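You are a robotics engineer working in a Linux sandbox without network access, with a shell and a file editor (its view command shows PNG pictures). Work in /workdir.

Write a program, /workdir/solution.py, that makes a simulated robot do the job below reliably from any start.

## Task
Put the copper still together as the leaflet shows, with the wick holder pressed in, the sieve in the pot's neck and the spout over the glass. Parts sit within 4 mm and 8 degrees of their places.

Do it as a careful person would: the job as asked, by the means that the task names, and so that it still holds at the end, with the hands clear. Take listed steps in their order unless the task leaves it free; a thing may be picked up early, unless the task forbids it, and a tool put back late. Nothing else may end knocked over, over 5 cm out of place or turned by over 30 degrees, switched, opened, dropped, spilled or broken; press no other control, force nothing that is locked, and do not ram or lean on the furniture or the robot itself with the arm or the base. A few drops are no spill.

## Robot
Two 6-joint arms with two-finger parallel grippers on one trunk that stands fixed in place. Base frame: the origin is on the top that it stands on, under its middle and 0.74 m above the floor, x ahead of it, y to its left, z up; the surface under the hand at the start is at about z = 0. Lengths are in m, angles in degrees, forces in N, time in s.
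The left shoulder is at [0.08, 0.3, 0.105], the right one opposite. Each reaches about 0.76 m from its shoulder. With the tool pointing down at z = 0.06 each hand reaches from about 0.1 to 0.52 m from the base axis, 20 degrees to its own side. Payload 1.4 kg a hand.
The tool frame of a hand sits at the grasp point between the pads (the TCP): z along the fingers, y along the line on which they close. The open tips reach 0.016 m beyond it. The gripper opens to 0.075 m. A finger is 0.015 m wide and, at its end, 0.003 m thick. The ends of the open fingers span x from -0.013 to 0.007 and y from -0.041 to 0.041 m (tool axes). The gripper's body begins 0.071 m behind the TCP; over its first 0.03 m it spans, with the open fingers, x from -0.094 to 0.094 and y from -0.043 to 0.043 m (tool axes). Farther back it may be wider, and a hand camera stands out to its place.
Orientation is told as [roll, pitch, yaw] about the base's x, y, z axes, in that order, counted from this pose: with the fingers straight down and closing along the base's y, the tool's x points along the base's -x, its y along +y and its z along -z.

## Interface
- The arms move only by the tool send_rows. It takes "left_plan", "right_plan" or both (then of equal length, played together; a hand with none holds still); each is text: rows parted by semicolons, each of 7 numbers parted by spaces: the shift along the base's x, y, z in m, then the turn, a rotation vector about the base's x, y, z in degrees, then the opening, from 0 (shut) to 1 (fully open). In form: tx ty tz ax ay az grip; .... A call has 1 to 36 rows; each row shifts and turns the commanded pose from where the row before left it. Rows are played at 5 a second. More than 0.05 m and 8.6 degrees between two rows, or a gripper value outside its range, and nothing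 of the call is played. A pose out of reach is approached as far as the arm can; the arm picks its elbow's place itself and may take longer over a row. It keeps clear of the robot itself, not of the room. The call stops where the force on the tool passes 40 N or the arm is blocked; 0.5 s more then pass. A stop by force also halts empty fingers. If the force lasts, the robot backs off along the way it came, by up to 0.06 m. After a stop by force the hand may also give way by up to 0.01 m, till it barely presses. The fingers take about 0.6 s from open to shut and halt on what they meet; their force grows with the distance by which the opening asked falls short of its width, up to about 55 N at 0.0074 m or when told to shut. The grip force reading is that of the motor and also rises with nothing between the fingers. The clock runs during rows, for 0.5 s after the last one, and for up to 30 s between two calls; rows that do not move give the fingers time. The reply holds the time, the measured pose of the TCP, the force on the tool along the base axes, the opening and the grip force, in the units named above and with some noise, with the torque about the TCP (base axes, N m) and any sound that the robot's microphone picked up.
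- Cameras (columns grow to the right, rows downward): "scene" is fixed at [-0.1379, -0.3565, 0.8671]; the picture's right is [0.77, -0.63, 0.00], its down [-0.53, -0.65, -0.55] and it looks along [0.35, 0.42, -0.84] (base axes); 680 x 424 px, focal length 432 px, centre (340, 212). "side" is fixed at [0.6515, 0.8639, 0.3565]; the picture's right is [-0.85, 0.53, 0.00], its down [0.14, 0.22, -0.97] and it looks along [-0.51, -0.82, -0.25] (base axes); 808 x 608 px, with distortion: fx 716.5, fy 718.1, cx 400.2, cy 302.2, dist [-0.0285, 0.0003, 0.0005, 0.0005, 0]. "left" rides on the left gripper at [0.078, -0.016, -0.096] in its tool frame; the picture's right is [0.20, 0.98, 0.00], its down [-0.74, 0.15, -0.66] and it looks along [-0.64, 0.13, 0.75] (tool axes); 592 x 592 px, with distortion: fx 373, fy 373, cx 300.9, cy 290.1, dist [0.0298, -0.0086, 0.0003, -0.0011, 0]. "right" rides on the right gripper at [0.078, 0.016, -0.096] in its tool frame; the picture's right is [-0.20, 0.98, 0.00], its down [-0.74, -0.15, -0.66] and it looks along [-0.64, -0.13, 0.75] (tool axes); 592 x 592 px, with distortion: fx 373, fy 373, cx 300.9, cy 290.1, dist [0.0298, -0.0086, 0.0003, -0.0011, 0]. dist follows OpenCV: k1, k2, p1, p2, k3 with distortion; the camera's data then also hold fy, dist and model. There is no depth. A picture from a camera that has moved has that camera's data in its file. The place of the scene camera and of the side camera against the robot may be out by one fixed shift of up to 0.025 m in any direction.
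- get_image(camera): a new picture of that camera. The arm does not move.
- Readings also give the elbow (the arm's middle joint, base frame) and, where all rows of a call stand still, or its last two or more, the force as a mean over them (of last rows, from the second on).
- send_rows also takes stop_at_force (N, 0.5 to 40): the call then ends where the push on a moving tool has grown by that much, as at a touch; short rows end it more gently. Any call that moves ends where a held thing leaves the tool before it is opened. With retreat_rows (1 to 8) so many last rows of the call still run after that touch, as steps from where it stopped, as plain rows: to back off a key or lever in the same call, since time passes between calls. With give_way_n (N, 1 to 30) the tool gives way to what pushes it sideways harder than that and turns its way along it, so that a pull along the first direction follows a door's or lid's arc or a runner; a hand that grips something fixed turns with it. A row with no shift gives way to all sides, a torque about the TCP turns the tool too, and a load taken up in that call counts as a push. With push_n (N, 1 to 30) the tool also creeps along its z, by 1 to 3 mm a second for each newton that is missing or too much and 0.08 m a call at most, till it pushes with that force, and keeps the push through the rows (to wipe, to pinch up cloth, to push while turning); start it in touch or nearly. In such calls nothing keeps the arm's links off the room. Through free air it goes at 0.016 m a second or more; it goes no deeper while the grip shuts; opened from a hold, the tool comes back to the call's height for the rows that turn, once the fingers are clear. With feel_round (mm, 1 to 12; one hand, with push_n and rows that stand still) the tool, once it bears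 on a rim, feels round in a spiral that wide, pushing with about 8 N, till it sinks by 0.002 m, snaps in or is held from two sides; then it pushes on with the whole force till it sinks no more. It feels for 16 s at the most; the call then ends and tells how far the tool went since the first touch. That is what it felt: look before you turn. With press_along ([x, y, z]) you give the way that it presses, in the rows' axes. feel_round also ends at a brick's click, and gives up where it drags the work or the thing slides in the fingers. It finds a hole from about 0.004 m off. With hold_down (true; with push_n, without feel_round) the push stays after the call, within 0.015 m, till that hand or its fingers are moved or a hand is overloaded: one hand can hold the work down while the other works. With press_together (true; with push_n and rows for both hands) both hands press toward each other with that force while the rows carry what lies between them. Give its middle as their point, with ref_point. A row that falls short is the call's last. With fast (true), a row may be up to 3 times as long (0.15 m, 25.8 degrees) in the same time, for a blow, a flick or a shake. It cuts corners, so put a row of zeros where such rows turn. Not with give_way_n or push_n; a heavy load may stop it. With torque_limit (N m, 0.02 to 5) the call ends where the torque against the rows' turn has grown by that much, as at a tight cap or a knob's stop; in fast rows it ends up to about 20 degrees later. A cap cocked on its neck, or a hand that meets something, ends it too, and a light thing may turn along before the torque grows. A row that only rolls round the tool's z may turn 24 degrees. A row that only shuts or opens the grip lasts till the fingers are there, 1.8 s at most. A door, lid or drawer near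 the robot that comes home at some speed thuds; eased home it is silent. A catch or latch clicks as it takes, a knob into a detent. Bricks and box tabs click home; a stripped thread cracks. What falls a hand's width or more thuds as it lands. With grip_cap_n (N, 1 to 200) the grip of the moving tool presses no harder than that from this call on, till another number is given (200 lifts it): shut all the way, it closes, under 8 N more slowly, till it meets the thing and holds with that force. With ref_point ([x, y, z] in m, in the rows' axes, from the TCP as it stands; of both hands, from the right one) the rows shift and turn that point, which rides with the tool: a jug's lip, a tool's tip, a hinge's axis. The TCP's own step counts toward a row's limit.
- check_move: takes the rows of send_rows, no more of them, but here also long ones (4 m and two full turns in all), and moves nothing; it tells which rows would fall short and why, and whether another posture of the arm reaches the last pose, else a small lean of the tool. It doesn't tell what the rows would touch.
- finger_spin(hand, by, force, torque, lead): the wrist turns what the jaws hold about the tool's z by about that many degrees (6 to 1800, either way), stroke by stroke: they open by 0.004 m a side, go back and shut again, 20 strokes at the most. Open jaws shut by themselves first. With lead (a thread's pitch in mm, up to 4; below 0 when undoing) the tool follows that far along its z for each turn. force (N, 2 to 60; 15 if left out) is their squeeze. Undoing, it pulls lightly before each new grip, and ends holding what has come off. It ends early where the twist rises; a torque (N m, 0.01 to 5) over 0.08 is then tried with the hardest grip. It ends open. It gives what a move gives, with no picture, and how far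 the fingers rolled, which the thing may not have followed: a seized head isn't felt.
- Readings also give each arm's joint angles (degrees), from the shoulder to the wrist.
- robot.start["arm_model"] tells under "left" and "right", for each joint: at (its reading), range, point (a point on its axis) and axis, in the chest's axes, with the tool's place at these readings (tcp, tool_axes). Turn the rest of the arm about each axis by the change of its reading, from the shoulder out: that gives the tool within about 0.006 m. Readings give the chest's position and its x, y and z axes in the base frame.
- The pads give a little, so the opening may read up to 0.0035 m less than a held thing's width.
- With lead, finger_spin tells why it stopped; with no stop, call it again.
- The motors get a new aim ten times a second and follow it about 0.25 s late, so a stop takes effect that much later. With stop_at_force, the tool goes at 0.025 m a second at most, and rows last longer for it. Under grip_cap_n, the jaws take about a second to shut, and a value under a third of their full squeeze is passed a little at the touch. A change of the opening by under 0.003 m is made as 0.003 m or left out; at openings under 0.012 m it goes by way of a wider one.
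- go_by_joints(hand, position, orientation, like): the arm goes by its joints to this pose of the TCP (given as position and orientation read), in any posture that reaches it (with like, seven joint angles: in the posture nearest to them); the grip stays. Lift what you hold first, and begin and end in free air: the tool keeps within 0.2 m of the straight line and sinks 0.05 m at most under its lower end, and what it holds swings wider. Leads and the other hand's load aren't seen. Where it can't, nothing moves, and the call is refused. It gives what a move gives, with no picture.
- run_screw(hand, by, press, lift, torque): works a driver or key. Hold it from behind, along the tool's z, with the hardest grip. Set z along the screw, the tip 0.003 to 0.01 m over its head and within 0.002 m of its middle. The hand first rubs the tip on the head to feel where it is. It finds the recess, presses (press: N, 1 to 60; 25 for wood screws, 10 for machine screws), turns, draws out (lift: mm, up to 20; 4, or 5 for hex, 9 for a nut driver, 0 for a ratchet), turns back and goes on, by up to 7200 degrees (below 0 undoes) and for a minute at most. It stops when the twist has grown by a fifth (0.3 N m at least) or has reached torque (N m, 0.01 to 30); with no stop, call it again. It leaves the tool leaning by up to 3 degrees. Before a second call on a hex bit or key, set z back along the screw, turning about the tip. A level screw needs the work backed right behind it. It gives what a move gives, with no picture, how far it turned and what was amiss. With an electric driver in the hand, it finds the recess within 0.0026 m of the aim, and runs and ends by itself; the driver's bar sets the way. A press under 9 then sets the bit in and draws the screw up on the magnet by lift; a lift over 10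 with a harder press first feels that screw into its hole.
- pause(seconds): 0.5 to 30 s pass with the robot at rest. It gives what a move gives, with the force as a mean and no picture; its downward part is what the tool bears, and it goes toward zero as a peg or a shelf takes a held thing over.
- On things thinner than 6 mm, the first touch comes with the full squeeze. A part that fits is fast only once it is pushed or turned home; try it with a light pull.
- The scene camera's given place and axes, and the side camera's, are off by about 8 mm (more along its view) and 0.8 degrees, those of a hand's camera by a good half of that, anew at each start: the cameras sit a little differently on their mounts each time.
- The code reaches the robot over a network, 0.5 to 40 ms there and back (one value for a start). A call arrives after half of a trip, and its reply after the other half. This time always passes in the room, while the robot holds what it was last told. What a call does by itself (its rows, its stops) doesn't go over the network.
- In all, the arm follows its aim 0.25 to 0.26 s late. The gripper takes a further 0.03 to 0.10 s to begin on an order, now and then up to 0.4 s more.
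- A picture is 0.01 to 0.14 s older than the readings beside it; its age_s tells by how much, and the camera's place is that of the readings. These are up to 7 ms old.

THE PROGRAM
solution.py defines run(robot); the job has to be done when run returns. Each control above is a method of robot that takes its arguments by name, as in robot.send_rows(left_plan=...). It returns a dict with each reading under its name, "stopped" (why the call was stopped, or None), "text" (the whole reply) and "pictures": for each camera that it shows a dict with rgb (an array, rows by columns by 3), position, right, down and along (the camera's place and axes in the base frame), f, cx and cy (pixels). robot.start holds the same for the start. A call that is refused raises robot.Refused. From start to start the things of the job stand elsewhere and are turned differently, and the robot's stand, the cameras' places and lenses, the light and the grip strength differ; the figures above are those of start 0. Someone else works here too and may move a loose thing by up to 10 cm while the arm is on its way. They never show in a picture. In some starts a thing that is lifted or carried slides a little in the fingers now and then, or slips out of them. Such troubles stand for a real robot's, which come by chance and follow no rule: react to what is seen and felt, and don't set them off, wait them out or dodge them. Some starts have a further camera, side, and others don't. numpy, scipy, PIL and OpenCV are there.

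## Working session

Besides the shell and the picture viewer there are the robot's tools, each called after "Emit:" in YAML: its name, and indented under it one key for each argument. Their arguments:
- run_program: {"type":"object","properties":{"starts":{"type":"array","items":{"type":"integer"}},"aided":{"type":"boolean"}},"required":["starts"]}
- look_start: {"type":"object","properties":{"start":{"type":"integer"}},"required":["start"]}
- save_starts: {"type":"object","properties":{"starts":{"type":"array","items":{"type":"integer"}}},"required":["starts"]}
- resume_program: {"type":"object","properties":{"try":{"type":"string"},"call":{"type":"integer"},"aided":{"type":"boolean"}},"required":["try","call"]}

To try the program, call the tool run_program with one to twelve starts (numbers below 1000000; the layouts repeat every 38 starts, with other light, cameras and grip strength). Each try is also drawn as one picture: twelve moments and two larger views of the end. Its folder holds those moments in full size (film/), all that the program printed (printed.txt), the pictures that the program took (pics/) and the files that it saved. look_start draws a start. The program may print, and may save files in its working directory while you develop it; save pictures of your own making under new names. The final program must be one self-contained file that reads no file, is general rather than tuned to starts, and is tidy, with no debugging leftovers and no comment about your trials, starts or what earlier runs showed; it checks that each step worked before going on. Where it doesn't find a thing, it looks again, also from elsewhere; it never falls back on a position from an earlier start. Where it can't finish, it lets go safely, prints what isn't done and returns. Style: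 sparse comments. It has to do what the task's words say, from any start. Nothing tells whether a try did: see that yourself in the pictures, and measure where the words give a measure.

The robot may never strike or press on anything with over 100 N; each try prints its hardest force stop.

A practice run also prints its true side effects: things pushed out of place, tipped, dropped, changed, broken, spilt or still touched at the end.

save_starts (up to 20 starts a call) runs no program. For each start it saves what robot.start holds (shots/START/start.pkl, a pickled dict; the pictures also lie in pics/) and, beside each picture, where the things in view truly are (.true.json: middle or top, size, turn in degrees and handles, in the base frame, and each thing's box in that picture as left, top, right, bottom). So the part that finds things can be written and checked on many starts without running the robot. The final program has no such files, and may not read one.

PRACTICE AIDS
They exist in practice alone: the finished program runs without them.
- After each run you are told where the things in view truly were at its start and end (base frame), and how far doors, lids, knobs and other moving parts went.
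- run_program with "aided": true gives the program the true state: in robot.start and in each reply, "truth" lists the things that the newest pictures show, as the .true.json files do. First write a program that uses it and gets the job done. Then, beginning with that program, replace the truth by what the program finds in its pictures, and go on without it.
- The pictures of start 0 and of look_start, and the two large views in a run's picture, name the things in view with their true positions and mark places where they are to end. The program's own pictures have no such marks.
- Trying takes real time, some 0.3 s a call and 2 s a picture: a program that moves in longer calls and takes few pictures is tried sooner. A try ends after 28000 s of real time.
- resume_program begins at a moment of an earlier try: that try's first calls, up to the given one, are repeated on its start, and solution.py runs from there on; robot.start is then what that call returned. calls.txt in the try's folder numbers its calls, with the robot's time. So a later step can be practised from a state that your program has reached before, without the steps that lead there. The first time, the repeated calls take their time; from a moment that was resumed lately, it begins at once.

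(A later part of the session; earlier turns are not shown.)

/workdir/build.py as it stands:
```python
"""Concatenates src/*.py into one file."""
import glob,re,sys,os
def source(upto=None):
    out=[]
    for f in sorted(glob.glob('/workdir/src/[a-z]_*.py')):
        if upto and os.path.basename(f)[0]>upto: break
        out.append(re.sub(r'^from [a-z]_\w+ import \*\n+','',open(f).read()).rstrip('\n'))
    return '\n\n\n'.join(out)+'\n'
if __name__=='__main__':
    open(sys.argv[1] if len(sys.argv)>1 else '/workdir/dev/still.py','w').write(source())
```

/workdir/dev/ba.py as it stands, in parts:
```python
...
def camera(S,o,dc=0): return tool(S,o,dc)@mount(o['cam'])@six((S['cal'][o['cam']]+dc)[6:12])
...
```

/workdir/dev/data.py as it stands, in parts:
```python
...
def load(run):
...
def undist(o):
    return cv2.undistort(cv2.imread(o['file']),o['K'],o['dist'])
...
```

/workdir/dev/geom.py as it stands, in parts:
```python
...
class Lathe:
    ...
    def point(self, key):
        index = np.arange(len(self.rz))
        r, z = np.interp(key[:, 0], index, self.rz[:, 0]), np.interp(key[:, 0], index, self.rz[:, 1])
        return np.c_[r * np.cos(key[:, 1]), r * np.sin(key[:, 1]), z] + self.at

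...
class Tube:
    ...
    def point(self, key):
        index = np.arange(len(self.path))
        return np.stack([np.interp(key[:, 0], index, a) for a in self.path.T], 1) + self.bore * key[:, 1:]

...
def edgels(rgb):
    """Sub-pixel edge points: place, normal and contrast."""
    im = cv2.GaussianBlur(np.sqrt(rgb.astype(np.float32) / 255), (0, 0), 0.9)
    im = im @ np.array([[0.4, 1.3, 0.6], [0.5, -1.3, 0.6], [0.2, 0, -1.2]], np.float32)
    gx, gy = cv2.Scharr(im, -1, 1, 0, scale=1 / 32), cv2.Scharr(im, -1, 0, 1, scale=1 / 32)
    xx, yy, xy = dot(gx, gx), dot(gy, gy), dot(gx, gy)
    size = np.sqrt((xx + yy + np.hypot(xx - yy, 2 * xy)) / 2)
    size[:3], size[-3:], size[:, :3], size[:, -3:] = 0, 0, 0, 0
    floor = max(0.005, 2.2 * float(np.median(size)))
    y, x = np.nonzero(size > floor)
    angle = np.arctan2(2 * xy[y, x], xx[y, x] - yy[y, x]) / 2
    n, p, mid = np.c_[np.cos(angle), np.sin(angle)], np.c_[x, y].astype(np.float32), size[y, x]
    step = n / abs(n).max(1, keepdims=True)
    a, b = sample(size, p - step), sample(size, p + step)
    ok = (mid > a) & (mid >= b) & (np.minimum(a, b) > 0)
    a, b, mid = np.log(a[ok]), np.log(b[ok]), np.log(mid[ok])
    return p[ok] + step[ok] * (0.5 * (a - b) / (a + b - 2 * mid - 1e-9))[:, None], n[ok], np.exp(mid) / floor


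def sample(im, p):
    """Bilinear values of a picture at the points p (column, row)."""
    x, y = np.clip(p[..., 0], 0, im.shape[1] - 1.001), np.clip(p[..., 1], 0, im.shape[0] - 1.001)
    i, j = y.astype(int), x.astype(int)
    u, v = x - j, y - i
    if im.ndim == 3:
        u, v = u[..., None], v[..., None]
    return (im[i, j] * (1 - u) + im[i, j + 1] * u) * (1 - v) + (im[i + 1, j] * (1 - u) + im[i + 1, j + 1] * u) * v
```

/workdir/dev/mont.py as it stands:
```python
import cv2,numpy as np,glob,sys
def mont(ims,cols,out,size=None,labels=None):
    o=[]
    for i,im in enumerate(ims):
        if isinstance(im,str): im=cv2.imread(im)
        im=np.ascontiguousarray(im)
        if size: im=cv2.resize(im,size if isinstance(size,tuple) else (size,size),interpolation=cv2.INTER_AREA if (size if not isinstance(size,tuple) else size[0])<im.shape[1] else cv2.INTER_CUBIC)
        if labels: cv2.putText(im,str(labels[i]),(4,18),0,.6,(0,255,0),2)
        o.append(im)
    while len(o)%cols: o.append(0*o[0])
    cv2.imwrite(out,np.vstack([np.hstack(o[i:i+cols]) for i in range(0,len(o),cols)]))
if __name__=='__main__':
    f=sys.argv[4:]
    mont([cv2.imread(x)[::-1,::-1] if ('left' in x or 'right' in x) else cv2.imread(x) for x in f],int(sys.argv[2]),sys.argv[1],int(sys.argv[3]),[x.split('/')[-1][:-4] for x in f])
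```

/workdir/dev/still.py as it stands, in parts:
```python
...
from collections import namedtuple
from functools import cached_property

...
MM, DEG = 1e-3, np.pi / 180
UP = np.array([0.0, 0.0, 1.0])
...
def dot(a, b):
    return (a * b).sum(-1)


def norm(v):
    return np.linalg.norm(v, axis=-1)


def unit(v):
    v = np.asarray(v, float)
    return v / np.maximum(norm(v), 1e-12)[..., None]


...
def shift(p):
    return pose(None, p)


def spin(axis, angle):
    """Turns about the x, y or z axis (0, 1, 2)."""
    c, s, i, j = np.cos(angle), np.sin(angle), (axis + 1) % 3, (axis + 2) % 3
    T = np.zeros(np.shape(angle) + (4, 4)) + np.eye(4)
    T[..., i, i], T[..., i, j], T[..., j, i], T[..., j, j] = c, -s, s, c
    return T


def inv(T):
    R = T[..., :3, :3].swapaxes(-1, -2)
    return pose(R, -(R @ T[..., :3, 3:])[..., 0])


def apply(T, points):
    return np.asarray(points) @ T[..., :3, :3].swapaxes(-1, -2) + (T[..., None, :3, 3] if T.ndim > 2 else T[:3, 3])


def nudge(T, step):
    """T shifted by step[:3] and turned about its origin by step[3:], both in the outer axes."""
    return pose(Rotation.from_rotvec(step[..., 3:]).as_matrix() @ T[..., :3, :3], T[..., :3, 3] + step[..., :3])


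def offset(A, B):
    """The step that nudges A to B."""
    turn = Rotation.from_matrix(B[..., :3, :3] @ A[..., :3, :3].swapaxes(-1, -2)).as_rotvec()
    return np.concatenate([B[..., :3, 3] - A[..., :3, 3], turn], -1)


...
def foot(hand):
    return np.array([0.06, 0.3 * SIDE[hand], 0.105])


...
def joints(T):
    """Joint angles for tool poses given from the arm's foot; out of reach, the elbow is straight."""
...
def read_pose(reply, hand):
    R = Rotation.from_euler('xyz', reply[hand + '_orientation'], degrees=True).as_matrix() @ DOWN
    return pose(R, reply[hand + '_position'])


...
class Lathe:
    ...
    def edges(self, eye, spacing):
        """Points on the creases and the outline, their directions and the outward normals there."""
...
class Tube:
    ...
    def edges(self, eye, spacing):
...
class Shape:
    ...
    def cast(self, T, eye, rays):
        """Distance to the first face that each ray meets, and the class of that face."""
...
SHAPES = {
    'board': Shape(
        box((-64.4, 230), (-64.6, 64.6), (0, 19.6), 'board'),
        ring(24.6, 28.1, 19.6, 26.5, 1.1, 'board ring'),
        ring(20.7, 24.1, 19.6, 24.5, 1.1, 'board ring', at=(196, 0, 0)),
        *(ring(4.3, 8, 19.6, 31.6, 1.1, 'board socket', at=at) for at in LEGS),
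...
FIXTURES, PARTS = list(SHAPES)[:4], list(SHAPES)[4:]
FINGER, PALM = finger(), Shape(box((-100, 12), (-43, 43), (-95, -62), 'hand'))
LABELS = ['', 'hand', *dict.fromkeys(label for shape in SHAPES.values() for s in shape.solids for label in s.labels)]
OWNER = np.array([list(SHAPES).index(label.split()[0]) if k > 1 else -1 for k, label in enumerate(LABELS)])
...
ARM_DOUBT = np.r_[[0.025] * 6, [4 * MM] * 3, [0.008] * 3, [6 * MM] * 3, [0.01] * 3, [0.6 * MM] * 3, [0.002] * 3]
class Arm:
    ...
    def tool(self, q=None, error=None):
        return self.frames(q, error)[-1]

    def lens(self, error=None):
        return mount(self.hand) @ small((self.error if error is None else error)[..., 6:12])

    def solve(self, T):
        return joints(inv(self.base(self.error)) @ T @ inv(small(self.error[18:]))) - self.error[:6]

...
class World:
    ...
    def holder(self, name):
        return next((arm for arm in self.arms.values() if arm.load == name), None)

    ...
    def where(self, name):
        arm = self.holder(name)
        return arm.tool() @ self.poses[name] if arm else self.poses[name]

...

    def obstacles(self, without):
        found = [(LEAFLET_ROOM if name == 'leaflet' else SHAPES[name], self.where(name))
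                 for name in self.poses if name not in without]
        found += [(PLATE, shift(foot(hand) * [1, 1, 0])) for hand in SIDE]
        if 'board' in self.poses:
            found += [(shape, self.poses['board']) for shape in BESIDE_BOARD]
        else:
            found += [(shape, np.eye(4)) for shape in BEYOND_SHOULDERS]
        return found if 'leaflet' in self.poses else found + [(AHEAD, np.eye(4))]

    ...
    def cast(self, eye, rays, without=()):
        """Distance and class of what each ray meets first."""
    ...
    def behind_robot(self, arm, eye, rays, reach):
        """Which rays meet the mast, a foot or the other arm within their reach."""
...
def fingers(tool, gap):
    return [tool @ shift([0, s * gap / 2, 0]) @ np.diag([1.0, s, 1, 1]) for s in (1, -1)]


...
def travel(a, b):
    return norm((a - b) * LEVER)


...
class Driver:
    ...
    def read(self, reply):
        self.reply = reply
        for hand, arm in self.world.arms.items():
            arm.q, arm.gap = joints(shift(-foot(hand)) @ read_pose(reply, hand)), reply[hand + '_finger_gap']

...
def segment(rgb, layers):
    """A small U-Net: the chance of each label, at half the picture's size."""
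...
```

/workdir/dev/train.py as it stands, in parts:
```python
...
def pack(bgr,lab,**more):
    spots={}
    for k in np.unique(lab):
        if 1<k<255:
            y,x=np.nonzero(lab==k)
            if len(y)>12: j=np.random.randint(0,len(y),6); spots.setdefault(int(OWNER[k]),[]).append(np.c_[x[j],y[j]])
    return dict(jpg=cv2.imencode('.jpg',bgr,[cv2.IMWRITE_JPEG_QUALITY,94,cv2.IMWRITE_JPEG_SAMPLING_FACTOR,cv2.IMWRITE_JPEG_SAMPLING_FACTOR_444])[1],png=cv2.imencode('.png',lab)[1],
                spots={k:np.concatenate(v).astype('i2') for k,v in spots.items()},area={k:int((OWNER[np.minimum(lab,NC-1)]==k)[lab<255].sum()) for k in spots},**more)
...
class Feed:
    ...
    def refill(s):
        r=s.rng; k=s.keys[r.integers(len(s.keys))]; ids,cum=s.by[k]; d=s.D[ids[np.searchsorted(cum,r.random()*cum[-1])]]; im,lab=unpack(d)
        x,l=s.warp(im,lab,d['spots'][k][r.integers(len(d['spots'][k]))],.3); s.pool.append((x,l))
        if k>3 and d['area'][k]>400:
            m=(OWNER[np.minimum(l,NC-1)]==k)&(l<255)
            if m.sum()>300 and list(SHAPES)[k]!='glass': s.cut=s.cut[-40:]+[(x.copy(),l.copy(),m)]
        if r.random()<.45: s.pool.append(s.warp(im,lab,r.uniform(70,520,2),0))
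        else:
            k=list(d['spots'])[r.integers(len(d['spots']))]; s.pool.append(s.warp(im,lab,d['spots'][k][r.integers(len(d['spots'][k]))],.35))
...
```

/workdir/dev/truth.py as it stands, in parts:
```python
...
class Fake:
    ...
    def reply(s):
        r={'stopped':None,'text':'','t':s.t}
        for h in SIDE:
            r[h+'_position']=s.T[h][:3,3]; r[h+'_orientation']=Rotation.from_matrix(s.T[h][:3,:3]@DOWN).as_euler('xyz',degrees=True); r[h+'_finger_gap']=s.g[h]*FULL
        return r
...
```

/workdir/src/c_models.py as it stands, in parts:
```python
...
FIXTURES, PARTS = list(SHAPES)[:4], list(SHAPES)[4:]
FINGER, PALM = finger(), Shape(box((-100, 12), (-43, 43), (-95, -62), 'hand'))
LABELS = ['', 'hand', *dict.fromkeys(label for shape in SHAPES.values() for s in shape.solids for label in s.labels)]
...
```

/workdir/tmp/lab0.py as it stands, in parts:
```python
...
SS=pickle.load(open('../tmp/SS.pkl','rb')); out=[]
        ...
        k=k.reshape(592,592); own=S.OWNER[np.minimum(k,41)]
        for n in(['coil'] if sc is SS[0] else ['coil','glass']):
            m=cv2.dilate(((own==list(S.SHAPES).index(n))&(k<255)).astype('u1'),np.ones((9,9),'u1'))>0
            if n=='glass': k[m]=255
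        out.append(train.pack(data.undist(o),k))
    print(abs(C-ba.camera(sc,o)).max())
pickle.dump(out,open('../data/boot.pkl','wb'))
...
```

View /workdir/tmp/a.jpg

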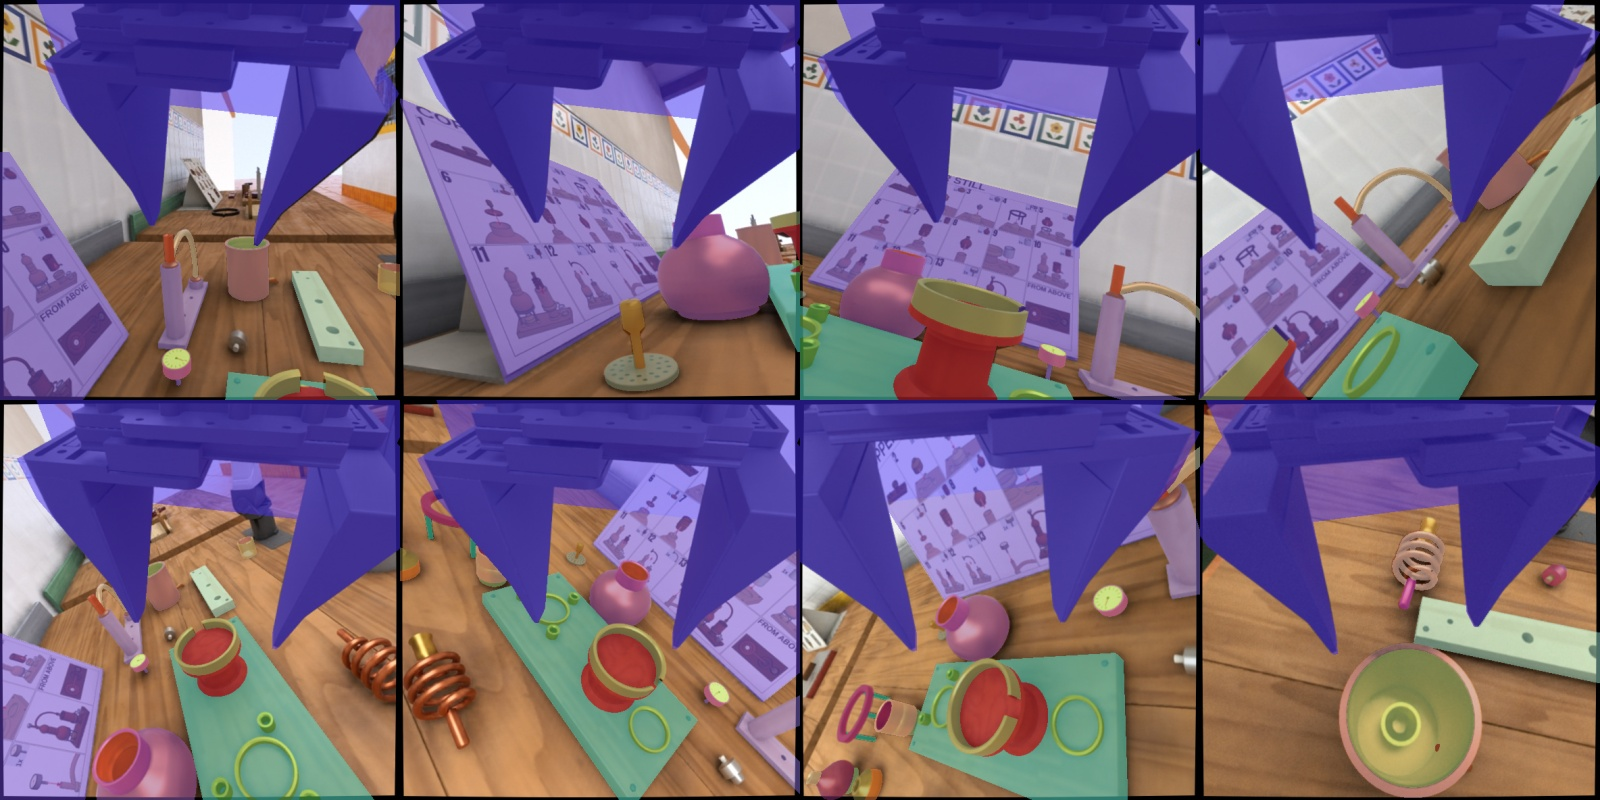

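```bash
cd /workdir && pkill -f train.py; sed -i 's/box((-100, 12), (-43, 43), (-95, -62)/box((-100, 12), (-43, 43), (-95, -68)/' src/c_models.py && python3 build.py && cd dev && sed -i 's/r.uniform(70,520,2)/r.uniform(70,[520,380])/' train.py && python3 - <<'E'
s=open('../tmp/lab0.py').read()
a=s.index("        for n in(["); b=s.index("        out.append(")
s=s[:a]+'''        import truth
        for t_ in sc['V'][0]['truth']:
            n=truth.NAMES.get(t_['name'])
            if n and (n not in w.poses or (n=='glass' and sc is SS[1])):
                for tt in {tuple(u['centre']) for v in sc['V'] for u in v['truth'] if u['name']==t_['name']}:
                    c=np.array(tt)-C[:3,3]; m=(c@c-(rays@c)**2<(max(t_['size'])*.7)**2)&(rays@c>0); k[m.reshape(592,592)&(k!=1)]=255
'''+s[b:].replace("train.pack(data.undist(o),k)","train.pack(data.undist(o)[:448],k[:448])").replace("    print(abs(C-ba.camera(sc,o)).max())","    print(list(w.poses))")
open('../tmp/lab0.py','w').write(s)
E
python3 ../tmp/lab0.py; (nohup python3 train.py ../data/w1.pkl 12 0.01 - ../data/boot.pkl > ../tmp/train1.log 2>&1 &)
```

```text
['burner', 'trivet', 'pot', 'sieve', 'column', 'dome', 'glass', 'pail', 'pipe', 'thermometer', 'leaflet', 'board', 'rack', 'strip']
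['trivet', 'pot', 'sieve', 'column', 'dome', 'glass', 'pail', 'pipe', 'thermometer', 'wick', 'leaflet', 'board', 'rack', 'strip', 'burner', 'coil']
```

```bash
cd /workdir && cat > src/g_sight.py <<'E'
from f_net import *


# ---------------------------------------------------------------- fitting the models to a picture

ROWS = 448
NUMBER = {name: k for k, name in enumerate(SHAPES)}
OWNED = (OWNER[:, None] == np.arange(len(SHAPES))).astype(np.float32)
TURNS = {'board': 24, 'strip': 24, 'rack': 24, 'leaflet': 24, 'trivet': 24, 'pail': 18, 'coil': 6, 'pipe': 24}
STANDING = np.array([0.02, 0.02, 0.1 * MM, 0.002, 0.002, 0.2])
LYING = np.array([0.02, 0.02, 2 * MM, 0.2, 0.2, 0.2])
Outline = namedtuple('Outline', 'body points along channels')
Match = namedtuple('Match', 'score worst area')


def sample(im, p, *channel):
    """Bilinear values of a picture at the points p (column, row)."""
    x, y = np.clip(p[..., 0], 0, im.shape[1] - 1.001), np.clip(p[..., 1], 0, im.shape[0] - 1.001)
    i, j = y.astype(int), x.astype(int)
    u, v = x - j, y - i
    return ((im[(i, j, *channel)] * (1 - u) + im[(i, j + 1, *channel)] * u) * (1 - v)
            + (im[(i + 1, j, *channel)] * (1 - u) + im[(i + 1, j + 1, *channel)] * u) * v)


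def edgels(rgb):
    """Sub-pixel edge points: place, normal and contrast."""
    im = cv2.GaussianBlur(np.sqrt(rgb.astype(np.float32) / 255), (0, 0), 0.9)
    im = im @ np.array([[0.4, 1.3, 0.6], [0.5, -1.3, 0.6], [0.2, 0, -1.2]], np.float32)
    gx, gy = cv2.Scharr(im, -1, 1, 0, scale=1 / 32), cv2.Scharr(im, -1, 0, 1, scale=1 / 32)
    xx, yy, xy = ((a * b) @ np.ones(3, np.float32) for a, b in ((gx, gx), (gy, gy), (gx, gy)))
    size = np.sqrt((xx + yy + np.hypot(xx - yy, 2 * xy)) / 2)
    size[:4], size[-4:], size[:, :4], size[:, -4:] = 0, 0, 0, 0
    floor = max(0.005, 2.2 * float(np.median(size[::3, ::3])))
    y, x = np.nonzero(size > floor)
    angle = np.arctan2(2 * xy[y, x], xx[y, x] - yy[y, x]) / 2
    n, p, mid = np.c_[np.cos(angle), np.sin(angle)], np.c_[x, y].astype(np.float32), size[y, x]
    step = n / abs(n).max(1, keepdims=True)
    a, b = sample(size, p - step), sample(size, p + step)
    ok = (mid > a) & (mid >= b) & (np.minimum(a, b) > 0)
    a, b, mid = np.log(a[ok]), np.log(b[ok]), np.log(mid[ok])
    return p[ok] + step[ok] * (0.5 * (a - b) / (a + b - 2 * mid - 1e-9))[:, None], n[ok], np.exp(mid) / floor


def doubled(n):
    return np.c_[n[:, 0] ** 2 - n[:, 1] ** 2, 2 * n[:, 0] * n[:, 1]]


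def twists(frames):
    """Motions (shift at the origin, turn) per unit of each error, from frames at no error and at 1e-6 of each."""
    step = offset(frames[:1], frames[1:]) / 1e-6
    return np.c_[step[:, :3] + np.cross(frames[0, :3, 3], step[:, 3:]), step[:, 3:]].T


def rests(name):
    """The tilts at which a part can lie on a level top, upright first."""
    balls = SHAPES[name].balls
    if name in FIXTURES or name == 'pipe':
        return [0.0]
    side = np.concatenate([s.rz + [np.hypot(*s.at[:2]), s.at[2]] for s in SHAPES[name].solids if isinstance(s, Lathe)])
    if name == 'coil':
        side = np.c_[np.hypot(balls[:, 0], balls[:, 1]) + balls[:, 3], balls[:, 2]]
    side = np.r_[side, side * [-1, 1]]
    hull, found = ConvexHull(side), [0.0]
    for (a, b), (nx, nz, _) in zip(side[hull.simplices], hull.equations):
        angle = np.arctan2(abs(nx), -nz)
        if norm(a - b) > 6 * MM and min(abs(angle - np.array(found))) > 12 * DEG:
            found.append(angle)
    return found


def lowest(name, T):
    balls = SHAPES[name].balls
    return (apply(T, balls[:, :3])[..., 2] - balls[:, 3]).min(-1)


class Sight:
    """A picture from a hand camera, and the means to bring the world into line with it."""

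    def __init__(self, world, arm, shot):
        self.world, self.arm, self.rng = world, arm, np.random.default_rng(0)
        self.focal, self.middle = shot['f'], np.array([shot['cx'], shot['cy']])
        K = np.array([[shot['f'], 0, shot['cx']], [0, shot.get('fy', shot['f']), shot['cy']], [0, 0, 1]])
        ideal = np.array([[shot['f'], 0, shot['cx']], [0, shot['f'], shot['cy']], [0, 0, 1]])
        self.size = np.array([shot['rgb'].shape[1], ROWS])
        maps = cv2.initUndistortRectifyMap(K, np.array(shot.get('dist', [0.0] * 5)), None, ideal, self.size, cv2.CV_32F)
        self.rgb = cv2.remap(shot['rgb'], *maps, cv2.INTER_LINEAR, borderMode=cv2.BORDER_REPLICATE)
        chance = segment(self.rgb, layers())
        self.labels = chance.argmax(-1)
        self.chance = np.dstack([chance, chance @ OWNED, 0 * chance[..., 0]])
        self.edges = edgels(self.rgb)
        self.aim()

    def aim(self):
        self.tool = self.arm.tool()
        self.camera = self.tool @ self.arm.lens()
        self.eye = self.camera[:3, 3]

    def rays(self, pixels):
        return unit(np.c_[(pixels - self.middle) / self.focal, np.ones(len(pixels))]) @ self.camera[:3, :3].T

    def project(self, points):
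        v = (points - self.eye) @ self.camera[:3, :3]
        return v[:, :2] / np.maximum(v[:, 2:], 0.01) * self.focal + self.middle

    def inside(self, pixels):
        return ((pixels > 4) & (pixels < self.size - 5)).all(1)

    def frame(self, body):
        return self.world.where(body) if body in SHAPES else fingers(self.tool, self.arm.gap)[body]

    def outlines(self, bodies):
        """The visible edge points of things (by name) and fingers (0, 1), and the net's channels on either side."""
        parts = []
        for k, body in enumerate(bodies):
            T = self.frame(body)
            eye = apply(inv(T), self.eye)
            for solid in SHAPES.get(body, FINGER).solids[:None if body in SHAPES else 2]:
                spacing = max(norm(solid.centre - eye) - 0.7 * solid.radius, 0.08) * 3 / self.focal
                points, along, out = solid.edges(eye, spacing)
                parts.append(np.c_[apply(T, points), along @ T[:3, :3].T, out @ T[:3, :3].T, np.full(len(points), k)])
        if not parts:
            return []
        parts = np.concatenate(parts)
        parts = parts[self.inside(self.project(parts[:, :3])) & (parts[:, 2] > -MM)]
        to = parts[:, :3] + 0.06 * MM * parts[:, 6:9] - self.eye
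        parts = parts[(self.world.cast(self.eye, unit(to))[0] > norm(to) - 0.2 * MM)
                      & ~self.world.behind_robot(self.arm, self.eye, unit(to), norm(to))]
        pixels, normals = self.place(parts[:, :3], parts[:, 3:6])
        sides = self.world.cast(self.eye, self.rays(np.r_[pixels - 1.2 * normals, pixels + 1.2 * normals]))[1].reshape(2, -1).T
        found = []
        for k, body in enumerate(bodies):
            mine, back = parts[:, 9] == k, inv(self.frame(body))
            if body in SHAPES:
                own, whole = OWNER[sides[mine]] == NUMBER[body], len(LABELS) + NUMBER[body]
            else:
                own, whole = sides[mine] == 1, 1
            channels = np.where(own.all(1, keepdims=True), sides[mine], np.where(own, whole, -1))
            if mine.sum() > 5:
                found.append(Outline(body, apply(back, parts[mine, :3]), parts[mine, 3:6] @ back[:3, :3].T, channels))
        return found

    def place(self, points, along):
        pixels = self.project(points)
        return pixels, unit(self.project(points + 1e-5 * along) - pixels)[:, ::-1] * [-1, 1]

    def to_labels(self, pixels, normals, channels, reach):
        """How far along each normal the net's labels change as the model's do, and how clearly."""
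        steps = np.arange(-8, 9) * reach / 6
        p = (pixels[:, None] + steps[:, None] * normals[:, None] - 0.5) / 2
        f = sample(self.chance, p, channels[:, :1]) - sample(self.chance, p, channels[:, 1:])
        fall, at = np.maximum(f[:, :-1] - f[:, 1:], 0), (steps[1:] + steps[:-1]) / 2
        smooth = fall[:, :-2] + 1.5 * fall[:, 1:-1] + fall[:, 2:]
        peak = 1 + (smooth * np.exp(-(at[1:-1] / reach) ** 2)).argmax(1)
        fall *= abs(np.arange(16) - peak[:, None]) <= max(1, 16 / reach)
        height = fall.sum(1)
        return fall @ at / (height + 1e-9), np.minimum(height, 1) ** 2

    def to_edges(self, pixels, normals, sigma):
        """The same for the edges in the picture, each of which goes to its nearest model point."""
        p, n, contrast = self.edges
        scale = 2 * (sigma + 1)
        far, to = cKDTree(np.c_[pixels, scale * doubled(normals)]).query(
            np.c_[p, scale * doubled(n)], distance_upper_bound=2.5 * sigma + 2)
        ok = np.isfinite(far)
        to = to[ok]
        miss = dot(p[ok] - pixels[to], normals[to])
        weight = np.minimum(contrast[ok] / 4, 1) * np.exp(-0.5 * (miss / sigma) ** 2 - (1 - dot(n[ok], normals[to]) ** 2) / 0.05)
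        total = np.bincount(to, weight, len(pixels))
        return np.bincount(to, weight * miss, len(pixels)) / (total + 1e-9), np.minimum(total / 3, 1)

    def motions(self, bodies):
        """For each body, how it moves against the camera with each number of the world's state."""
        world, found, tools = self.world, {}, {}
        for arm in {self.arm, *filter(None, map(world.holder, bodies))}:
            errors = arm.error + 1e-6 * np.eye(25, 24, -1)
            frames, tools[arm] = arm.tool(error=errors), np.zeros((6, len(world.cov)))
            tools[arm][:, world.slots[arm.hand]] = twists(frames)
            if arm is self.arm:
                camera = np.zeros((6, len(world.cov)))
                camera[:, world.slots[arm.hand]] = twists(frames @ arm.lens(errors))
        for body in bodies:
            arm = world.holder(body) if body in SHAPES else self.arm
            found[body] = (tools[arm] if arm else 0) - camera
            if body in SHAPES:
                frames = nudge(world.poses[body], 1e-6 * np.eye(7, 6, -1))
                found[body][:, world.slots[body]] = twists(arm.tool() @ frames if arm else frames)
        return found

    def rates(self, points, normals):
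        """How far each point's image moves along its normal with each component of a motion."""
        v = (points - self.eye) @ self.camera[:3, :3]
        g = self.focal / v[:, 2:] * np.c_[normals, -dot(normals, v[:, :2]) / v[:, 2]] @ self.camera[:3, :3].T
        return np.c_[g, np.cross(points, g)]

    def doubt(self, name):
        """The standard deviation of the thing's place in the picture, in pixels."""
        rows = self.rates(np.tile(self.world.centre(name), (2, 1)), np.eye(2)) @ self.motions([name])[name]
        return np.sqrt(np.trace(rows @ self.world.cov @ rows.T))

    def fit(self, bodies, rounds, cov, before=None):
        """Moves the world's state to suit the picture. A round is a reach for the labels and a sigma for the edges."""
        world = self.world
        before, x = before or (world.state(), np.zeros(len(cov)))
        motions, H = self.motions(bodies), 0 * cov
        for reach, sigma in rounds:
            outlines = self.outlines(bodies)
            for _ in range(3 if outlines else 0):
                frames = [self.frame(o.body) for o in outlines]
                points = np.concatenate([apply(T, o.points) for T, o in zip(frames, outlines)])
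                pixels, normals = self.place(points, np.concatenate([o.along @ T[:3, :3].T for T, o in zip(frames, outlines)]))
                channels = np.concatenate([o.channels for o in outlines])
                weight, pull = np.zeros((2, len(points)))
                some = channels[:, 0] != channels[:, 1]
                miss, clear = self.to_labels(pixels[some], normals[some], channels[some], reach)
                weight[some] = clear / (1 + (3 * miss / reach) ** 2) ** 2 * min(0.1, 2.5 / reach ** 2) * LABEL_TRUST
                pull[some] = weight[some] * miss
                if sigma:
                    miss, clear = self.to_edges(pixels, normals, sigma)
                    weight, pull = weight + 0.18 * clear / sigma ** 2, pull + 0.18 * clear / sigma ** 2 * miss
                rates, H, g, first = self.rates(points, normals), 0 * cov, 0 * x, 0
                for o in outlines:
                    rows = slice(first, first := first + len(o.points))
                    share = (0.3 if o.body in (0, 1, 'leaflet') else 1) / (1 + len(o.points) / 300)
                    H += share * motions[o.body].T @ (rates[rows].T * weight[rows] @ rates[rows]) @ motions[o.body]
                    g += share * motions[o.body].T @ (pull[rows] @ rates[rows])
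                x = np.linalg.solve(np.eye(len(x)) + cov @ H, cov @ (g + H @ x))
                world.restore(before, x)
                self.aim()
        return (before, x), H

    # ------------------------------------------------------------ how well a pose suits the picture

    def probes(self, name, low, high):
        """Some of the net's pixels in a window: the chances there, their rays, their shares and the free depth."""
        pad = 0.2 * (high - low).max() + 6
        (left, top), (right, bottom) = np.clip([low - pad, high + pad], 0, self.size - 1).astype(int) // 2
        labels = self.labels[top:bottom + 1, left:right + 1]
        strata = np.where(OWNER[labels] == NUMBER[name], labels, 0)
        cells, shares = [], []
        for stratum in np.unique(strata):
            every = np.argwhere(strata == stratum)
            cells.append(every[self.rng.permutation(len(every))[:120 if stratum else 450]] + [top, left])
            shares.append(np.full(len(cells[-1]), 4 * len(every) / len(cells[-1])))
        cells, shares = np.concatenate(cells), np.concatenate(shares)
        rays, chance = self.rays(2 * cells[:, ::-1] + 0.5), self.chance[cells[:, 0], cells[:, 1]]
        depth = self.world.cast(self.eye, rays, [name])[0]
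        unknown = [len(LABELS) + NUMBER[other] for other in SHAPES if other not in self.world.poses and other != name]
        hidden = np.maximum(chance[:, [1, *unknown]].sum(1), self.world.behind_robot(self.arm, self.eye, rays, np.minimum(depth, 0.6)))
        own = chance[:, len(LABELS) + NUMBER[name]]
        return chance, rays, shares * (1 - 0.9 * hidden * (1 - own)), depth

    def match(self, name, T, probes):
        """The overlap of the thing at T with the net's labels, and the way from its middle to theirs."""
        chance, rays, shares, depth = probes
        t, kind = SHAPES[name].cast(T, self.eye, rays)
        kinds = np.flatnonzero(OWNER == NUMBER[name])
        drawn = (kind[:, None] == kinds) & (t < depth + 2 * MM)[:, None]
        drawn, seen = np.c_[drawn, drawn.any(1)], chance[:, [*kinds, len(LABELS) + NUMBER[name]]]
        both, either = shares @ (drawn * seen), shares @ np.maximum(drawn, seen) + 1e-6
        weights = np.sqrt(either) * np.r_[np.ones(len(kinds)), len(kinds) ** 0.5]
        middles = [unit((shares * mask[:, -1]) @ rays) for mask in (drawn, seen)]
        return Match(weights @ (both / either) / weights.sum(), ((both + 25) / (either + 25)).min(), shares @ drawn[:, -1]), middles

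    def extent(self, name, T):
        balls = SHAPES[name].balls[:, :3]
        pixels = self.project(apply(T, balls))
        return pixels.min(0), pixels.max(0), self.inside(pixels).mean()

    def check(self, name):
        T = self.world.where(name)
        low, high, _ = self.extent(name, T)
        if (high < 0).any() or (low > self.size).any() or (apply(T, SHAPES[name].centre) - self.eye) @ self.camera[:3, 2] < 0.02:
            return Match(0, 1, 0)
        return self.match(name, T, self.probes(name, low, high))[0]

    def blob(self, name):
        """The pixels of the largest patch that the net takes for the thing, with the patches close to it."""
        mask = (self.chance[..., len(LABELS) + NUMBER[name]] > 0.5).astype(np.uint8)
        if mask.sum() < 14:
            return None
        patches = cv2.connectedComponents(cv2.dilate(mask, np.ones((3 + int(mask.sum() ** 0.5 / 2),) * 2, np.uint8)))[1] * mask
        pixels = 2 * np.argwhere(patches == 1 + np.bincount(patches.ravel())[1:].argmax())[:, ::-1] + 0.5
        return pixels if len(pixels) >= 14 else None

    def guesses(self, name, tilts, pixels, probes):
        """Poses at rest under the patch, best first."""
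        shape, sight, found = SHAPES[name], self.rays(pixels.mean(0)[None])[0], []
        for angle in tilts:
            count = 16 if angle % np.pi > 0.01 else TURNS.get(name, 1)
            for yaw in np.arange(count) * 2 * np.pi / count / (3 if name == 'trivet' and count > 16 else 1):
                T = spin(2, yaw) @ spin(1, angle)
                T = shift(UP * (self.support(name) - lowest(name, T))) @ T
                centre = apply(T, shape.centre)

                def level(ray):
                    return self.eye + ray * min((centre[2] - self.eye[2]) / min(ray[2], -1e-3), 0.9)

                T = shift((level(sight) - centre) * [1, 1, 0]) @ T
                for _ in range(4 if name in FIXTURES else 2):
                    match, (drawn, seen) = self.match(name, T, probes)
                    if match.area > 0:
                        T = shift((level(seen) - level(drawn)) * [1, 1, 0]) @ T
                found.append((self.match(name, T, probes)[0].score, T))
        return [T for _, T in sorted(found, key=lambda pair: -pair[0])]

    def support(self, name):
        return 10.5 * MM if name == 'pipe' else 0.0

    def polish(self, name, T, probes):
        """Fits the thing alone, from T on."""
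        world, before = self.world, self.world.state()
        doubt = np.zeros(len(world.cov))
        doubt[world.slots[name]] = rest_doubt(name, T)
        world.poses[name] = T
        low, high, _ = self.extent(name, T)
        self.fit([name], [(np.clip((high - low).max() / 6, 6, 30), 0), (6, 0)], np.diag(doubt ** 2))
        T = world.poses[name]
        world.restore(before)
        return self.match(name, T, probes)[0], T

    def locate(self, name, tilts=None):
        """The best match and pose for the patch that looks like the thing, or None."""
        pixels = self.blob(name)
        if pixels is None:
            return None
        probes, found = self.probes(name, pixels.min(0), pixels.max(0)), []
        for some in [tilts] if tilts else [RESTS[name][:1], RESTS[name][1:]]:
            starts = self.guesses(name, some, pixels, probes)[:3]
            if name == 'coil' and starts:
                starts = [T @ spin(2, turn) for T in starts[:2] for turn in np.arange(3) * 2 * np.pi / 3]
            found += [self.polish(name, T, probes) for T in starts if norm(T[:3, 3] - self.eye) < 0.8]
            if found and name in UPRIGHT and max(match.score for match, _ in found) > 0.75:
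                break
        return max(found, key=lambda pair: pair[0].score, default=None)


def rest_doubt(name, T):
    if name == 'pipe':
        return np.array([0.02, 0.02, 0.5 * MM, 0.015, 0.015, 0.2])
    return STANDING if abs(T[2, 2]) > 0.999 else LYING


RESTS = {name: rests(name) for name in SHAPES}
UPRIGHT = set(SHAPES) - {'wick', 'coil', 'thermometer'}
LABEL_TRUST = 1.0
E
python3 - <<'E'
s=open('src/d_world.py').read()
s=s.replace('''    def obstacles(self, without):''','''    def loosen(self, key, doubt):
        slot = self.slots[key][-len(doubt):]
        self.cov[slot, slot] += np.square(doubt)

    def state(self):
        return {hand: arm.error for hand, arm in self.arms.items()}, dict(self.poses)

    def restore(self, state, step=None):
        """Goes back to an earlier state, changed by a step."""
        step = np.zeros(len(self.cov)) if step is None else step
        for hand, error in state[0].items():
            self.arms[hand].error = error + step[self.slots[hand]]
        self.poses = {name: nudge(T, step[self.slots[name]]) if step[self.slots[name]].any() else T
                      for name, T in state[1].items()}

    def move(self, arm, q, gap):
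        """Takes new readings. What was known of the error of the old posture fades."""
        kept, slot = np.exp(-travel(q, arm.q) / 0.15), self.slots[arm.hand][18:]
        arm.q, arm.gap, arm.error = q, gap, arm.error * np.repeat([1, kept], [18, 6])
        self.cov[slot] *= kept
        self.cov[:, slot] *= kept
        self.loosen(arm.hand, ARM_DOUBT[18:] * np.sqrt(1 - kept ** 2))

    def obstacles(self, without):''')
open('src/d_world.py','w').write(s)
s=open('src/e_motion.py').read()
s=s.replace("arm.q, arm.gap = joints(shift(-foot(hand)) @ read_pose(reply, hand)), reply[hand + '_finger_gap']","self.world.move(arm, joints(shift(-foot(hand)) @ read_pose(reply, hand)), reply[hand + '_finger_gap'])")
open('src/e_motion.py','w').write(s)
s=open('src/f_net.py').read()
s+='''

@cache
def layers():
    import os, pickle
    return pickle.load(open(os.environ.get('NET', '/workdir/data/w.pkl'), 'rb'))
'''
open('src/f_net.py','w').write(s)
E
sed -i 's/from functools import cached_property/from functools import cache, cached_property/' src/a_kin.py
python3 build.py; cat tmp/train1.log; cd dev; python3 -c "
from still import *
print({k:np.degrees(v).round().tolist() for k,v in RESTS.items()})"
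```

```text
166 pictures 163466 weights
500 0.14 1.7441
{'board': [0.0], 'strip': [0.0], 'rack': [0.0], 'leaflet': [0.0], 'burner': [0.0, 180.0, 90.0, 136.0], 'wick': [0.0, 90.0, 141.0, 180.0, 65.0], 'trivet': [0.0, 90.0, 180.0], 'pot': [0.0, 180.0, 118.0, 98.0, 42.0, 65.0, 84.0], 'sieve': [0.0, 180.0, 113.0], 'column': [0.0, 89.0, 180.0, 71.0], 'dome': [0.0, 180.0, 101.0, 117.0, 67.0, 86.0], 'glass': [0.0, 180.0, 89.0], 'pail': [0.0, 89.0, 180.0], 'coil': [0.0, 180.0, 112.0, 62.0, 90.0], 'pipe': [0.0], 'thermometer': [0.0, 90.0, 56.0, 180.0]}
```

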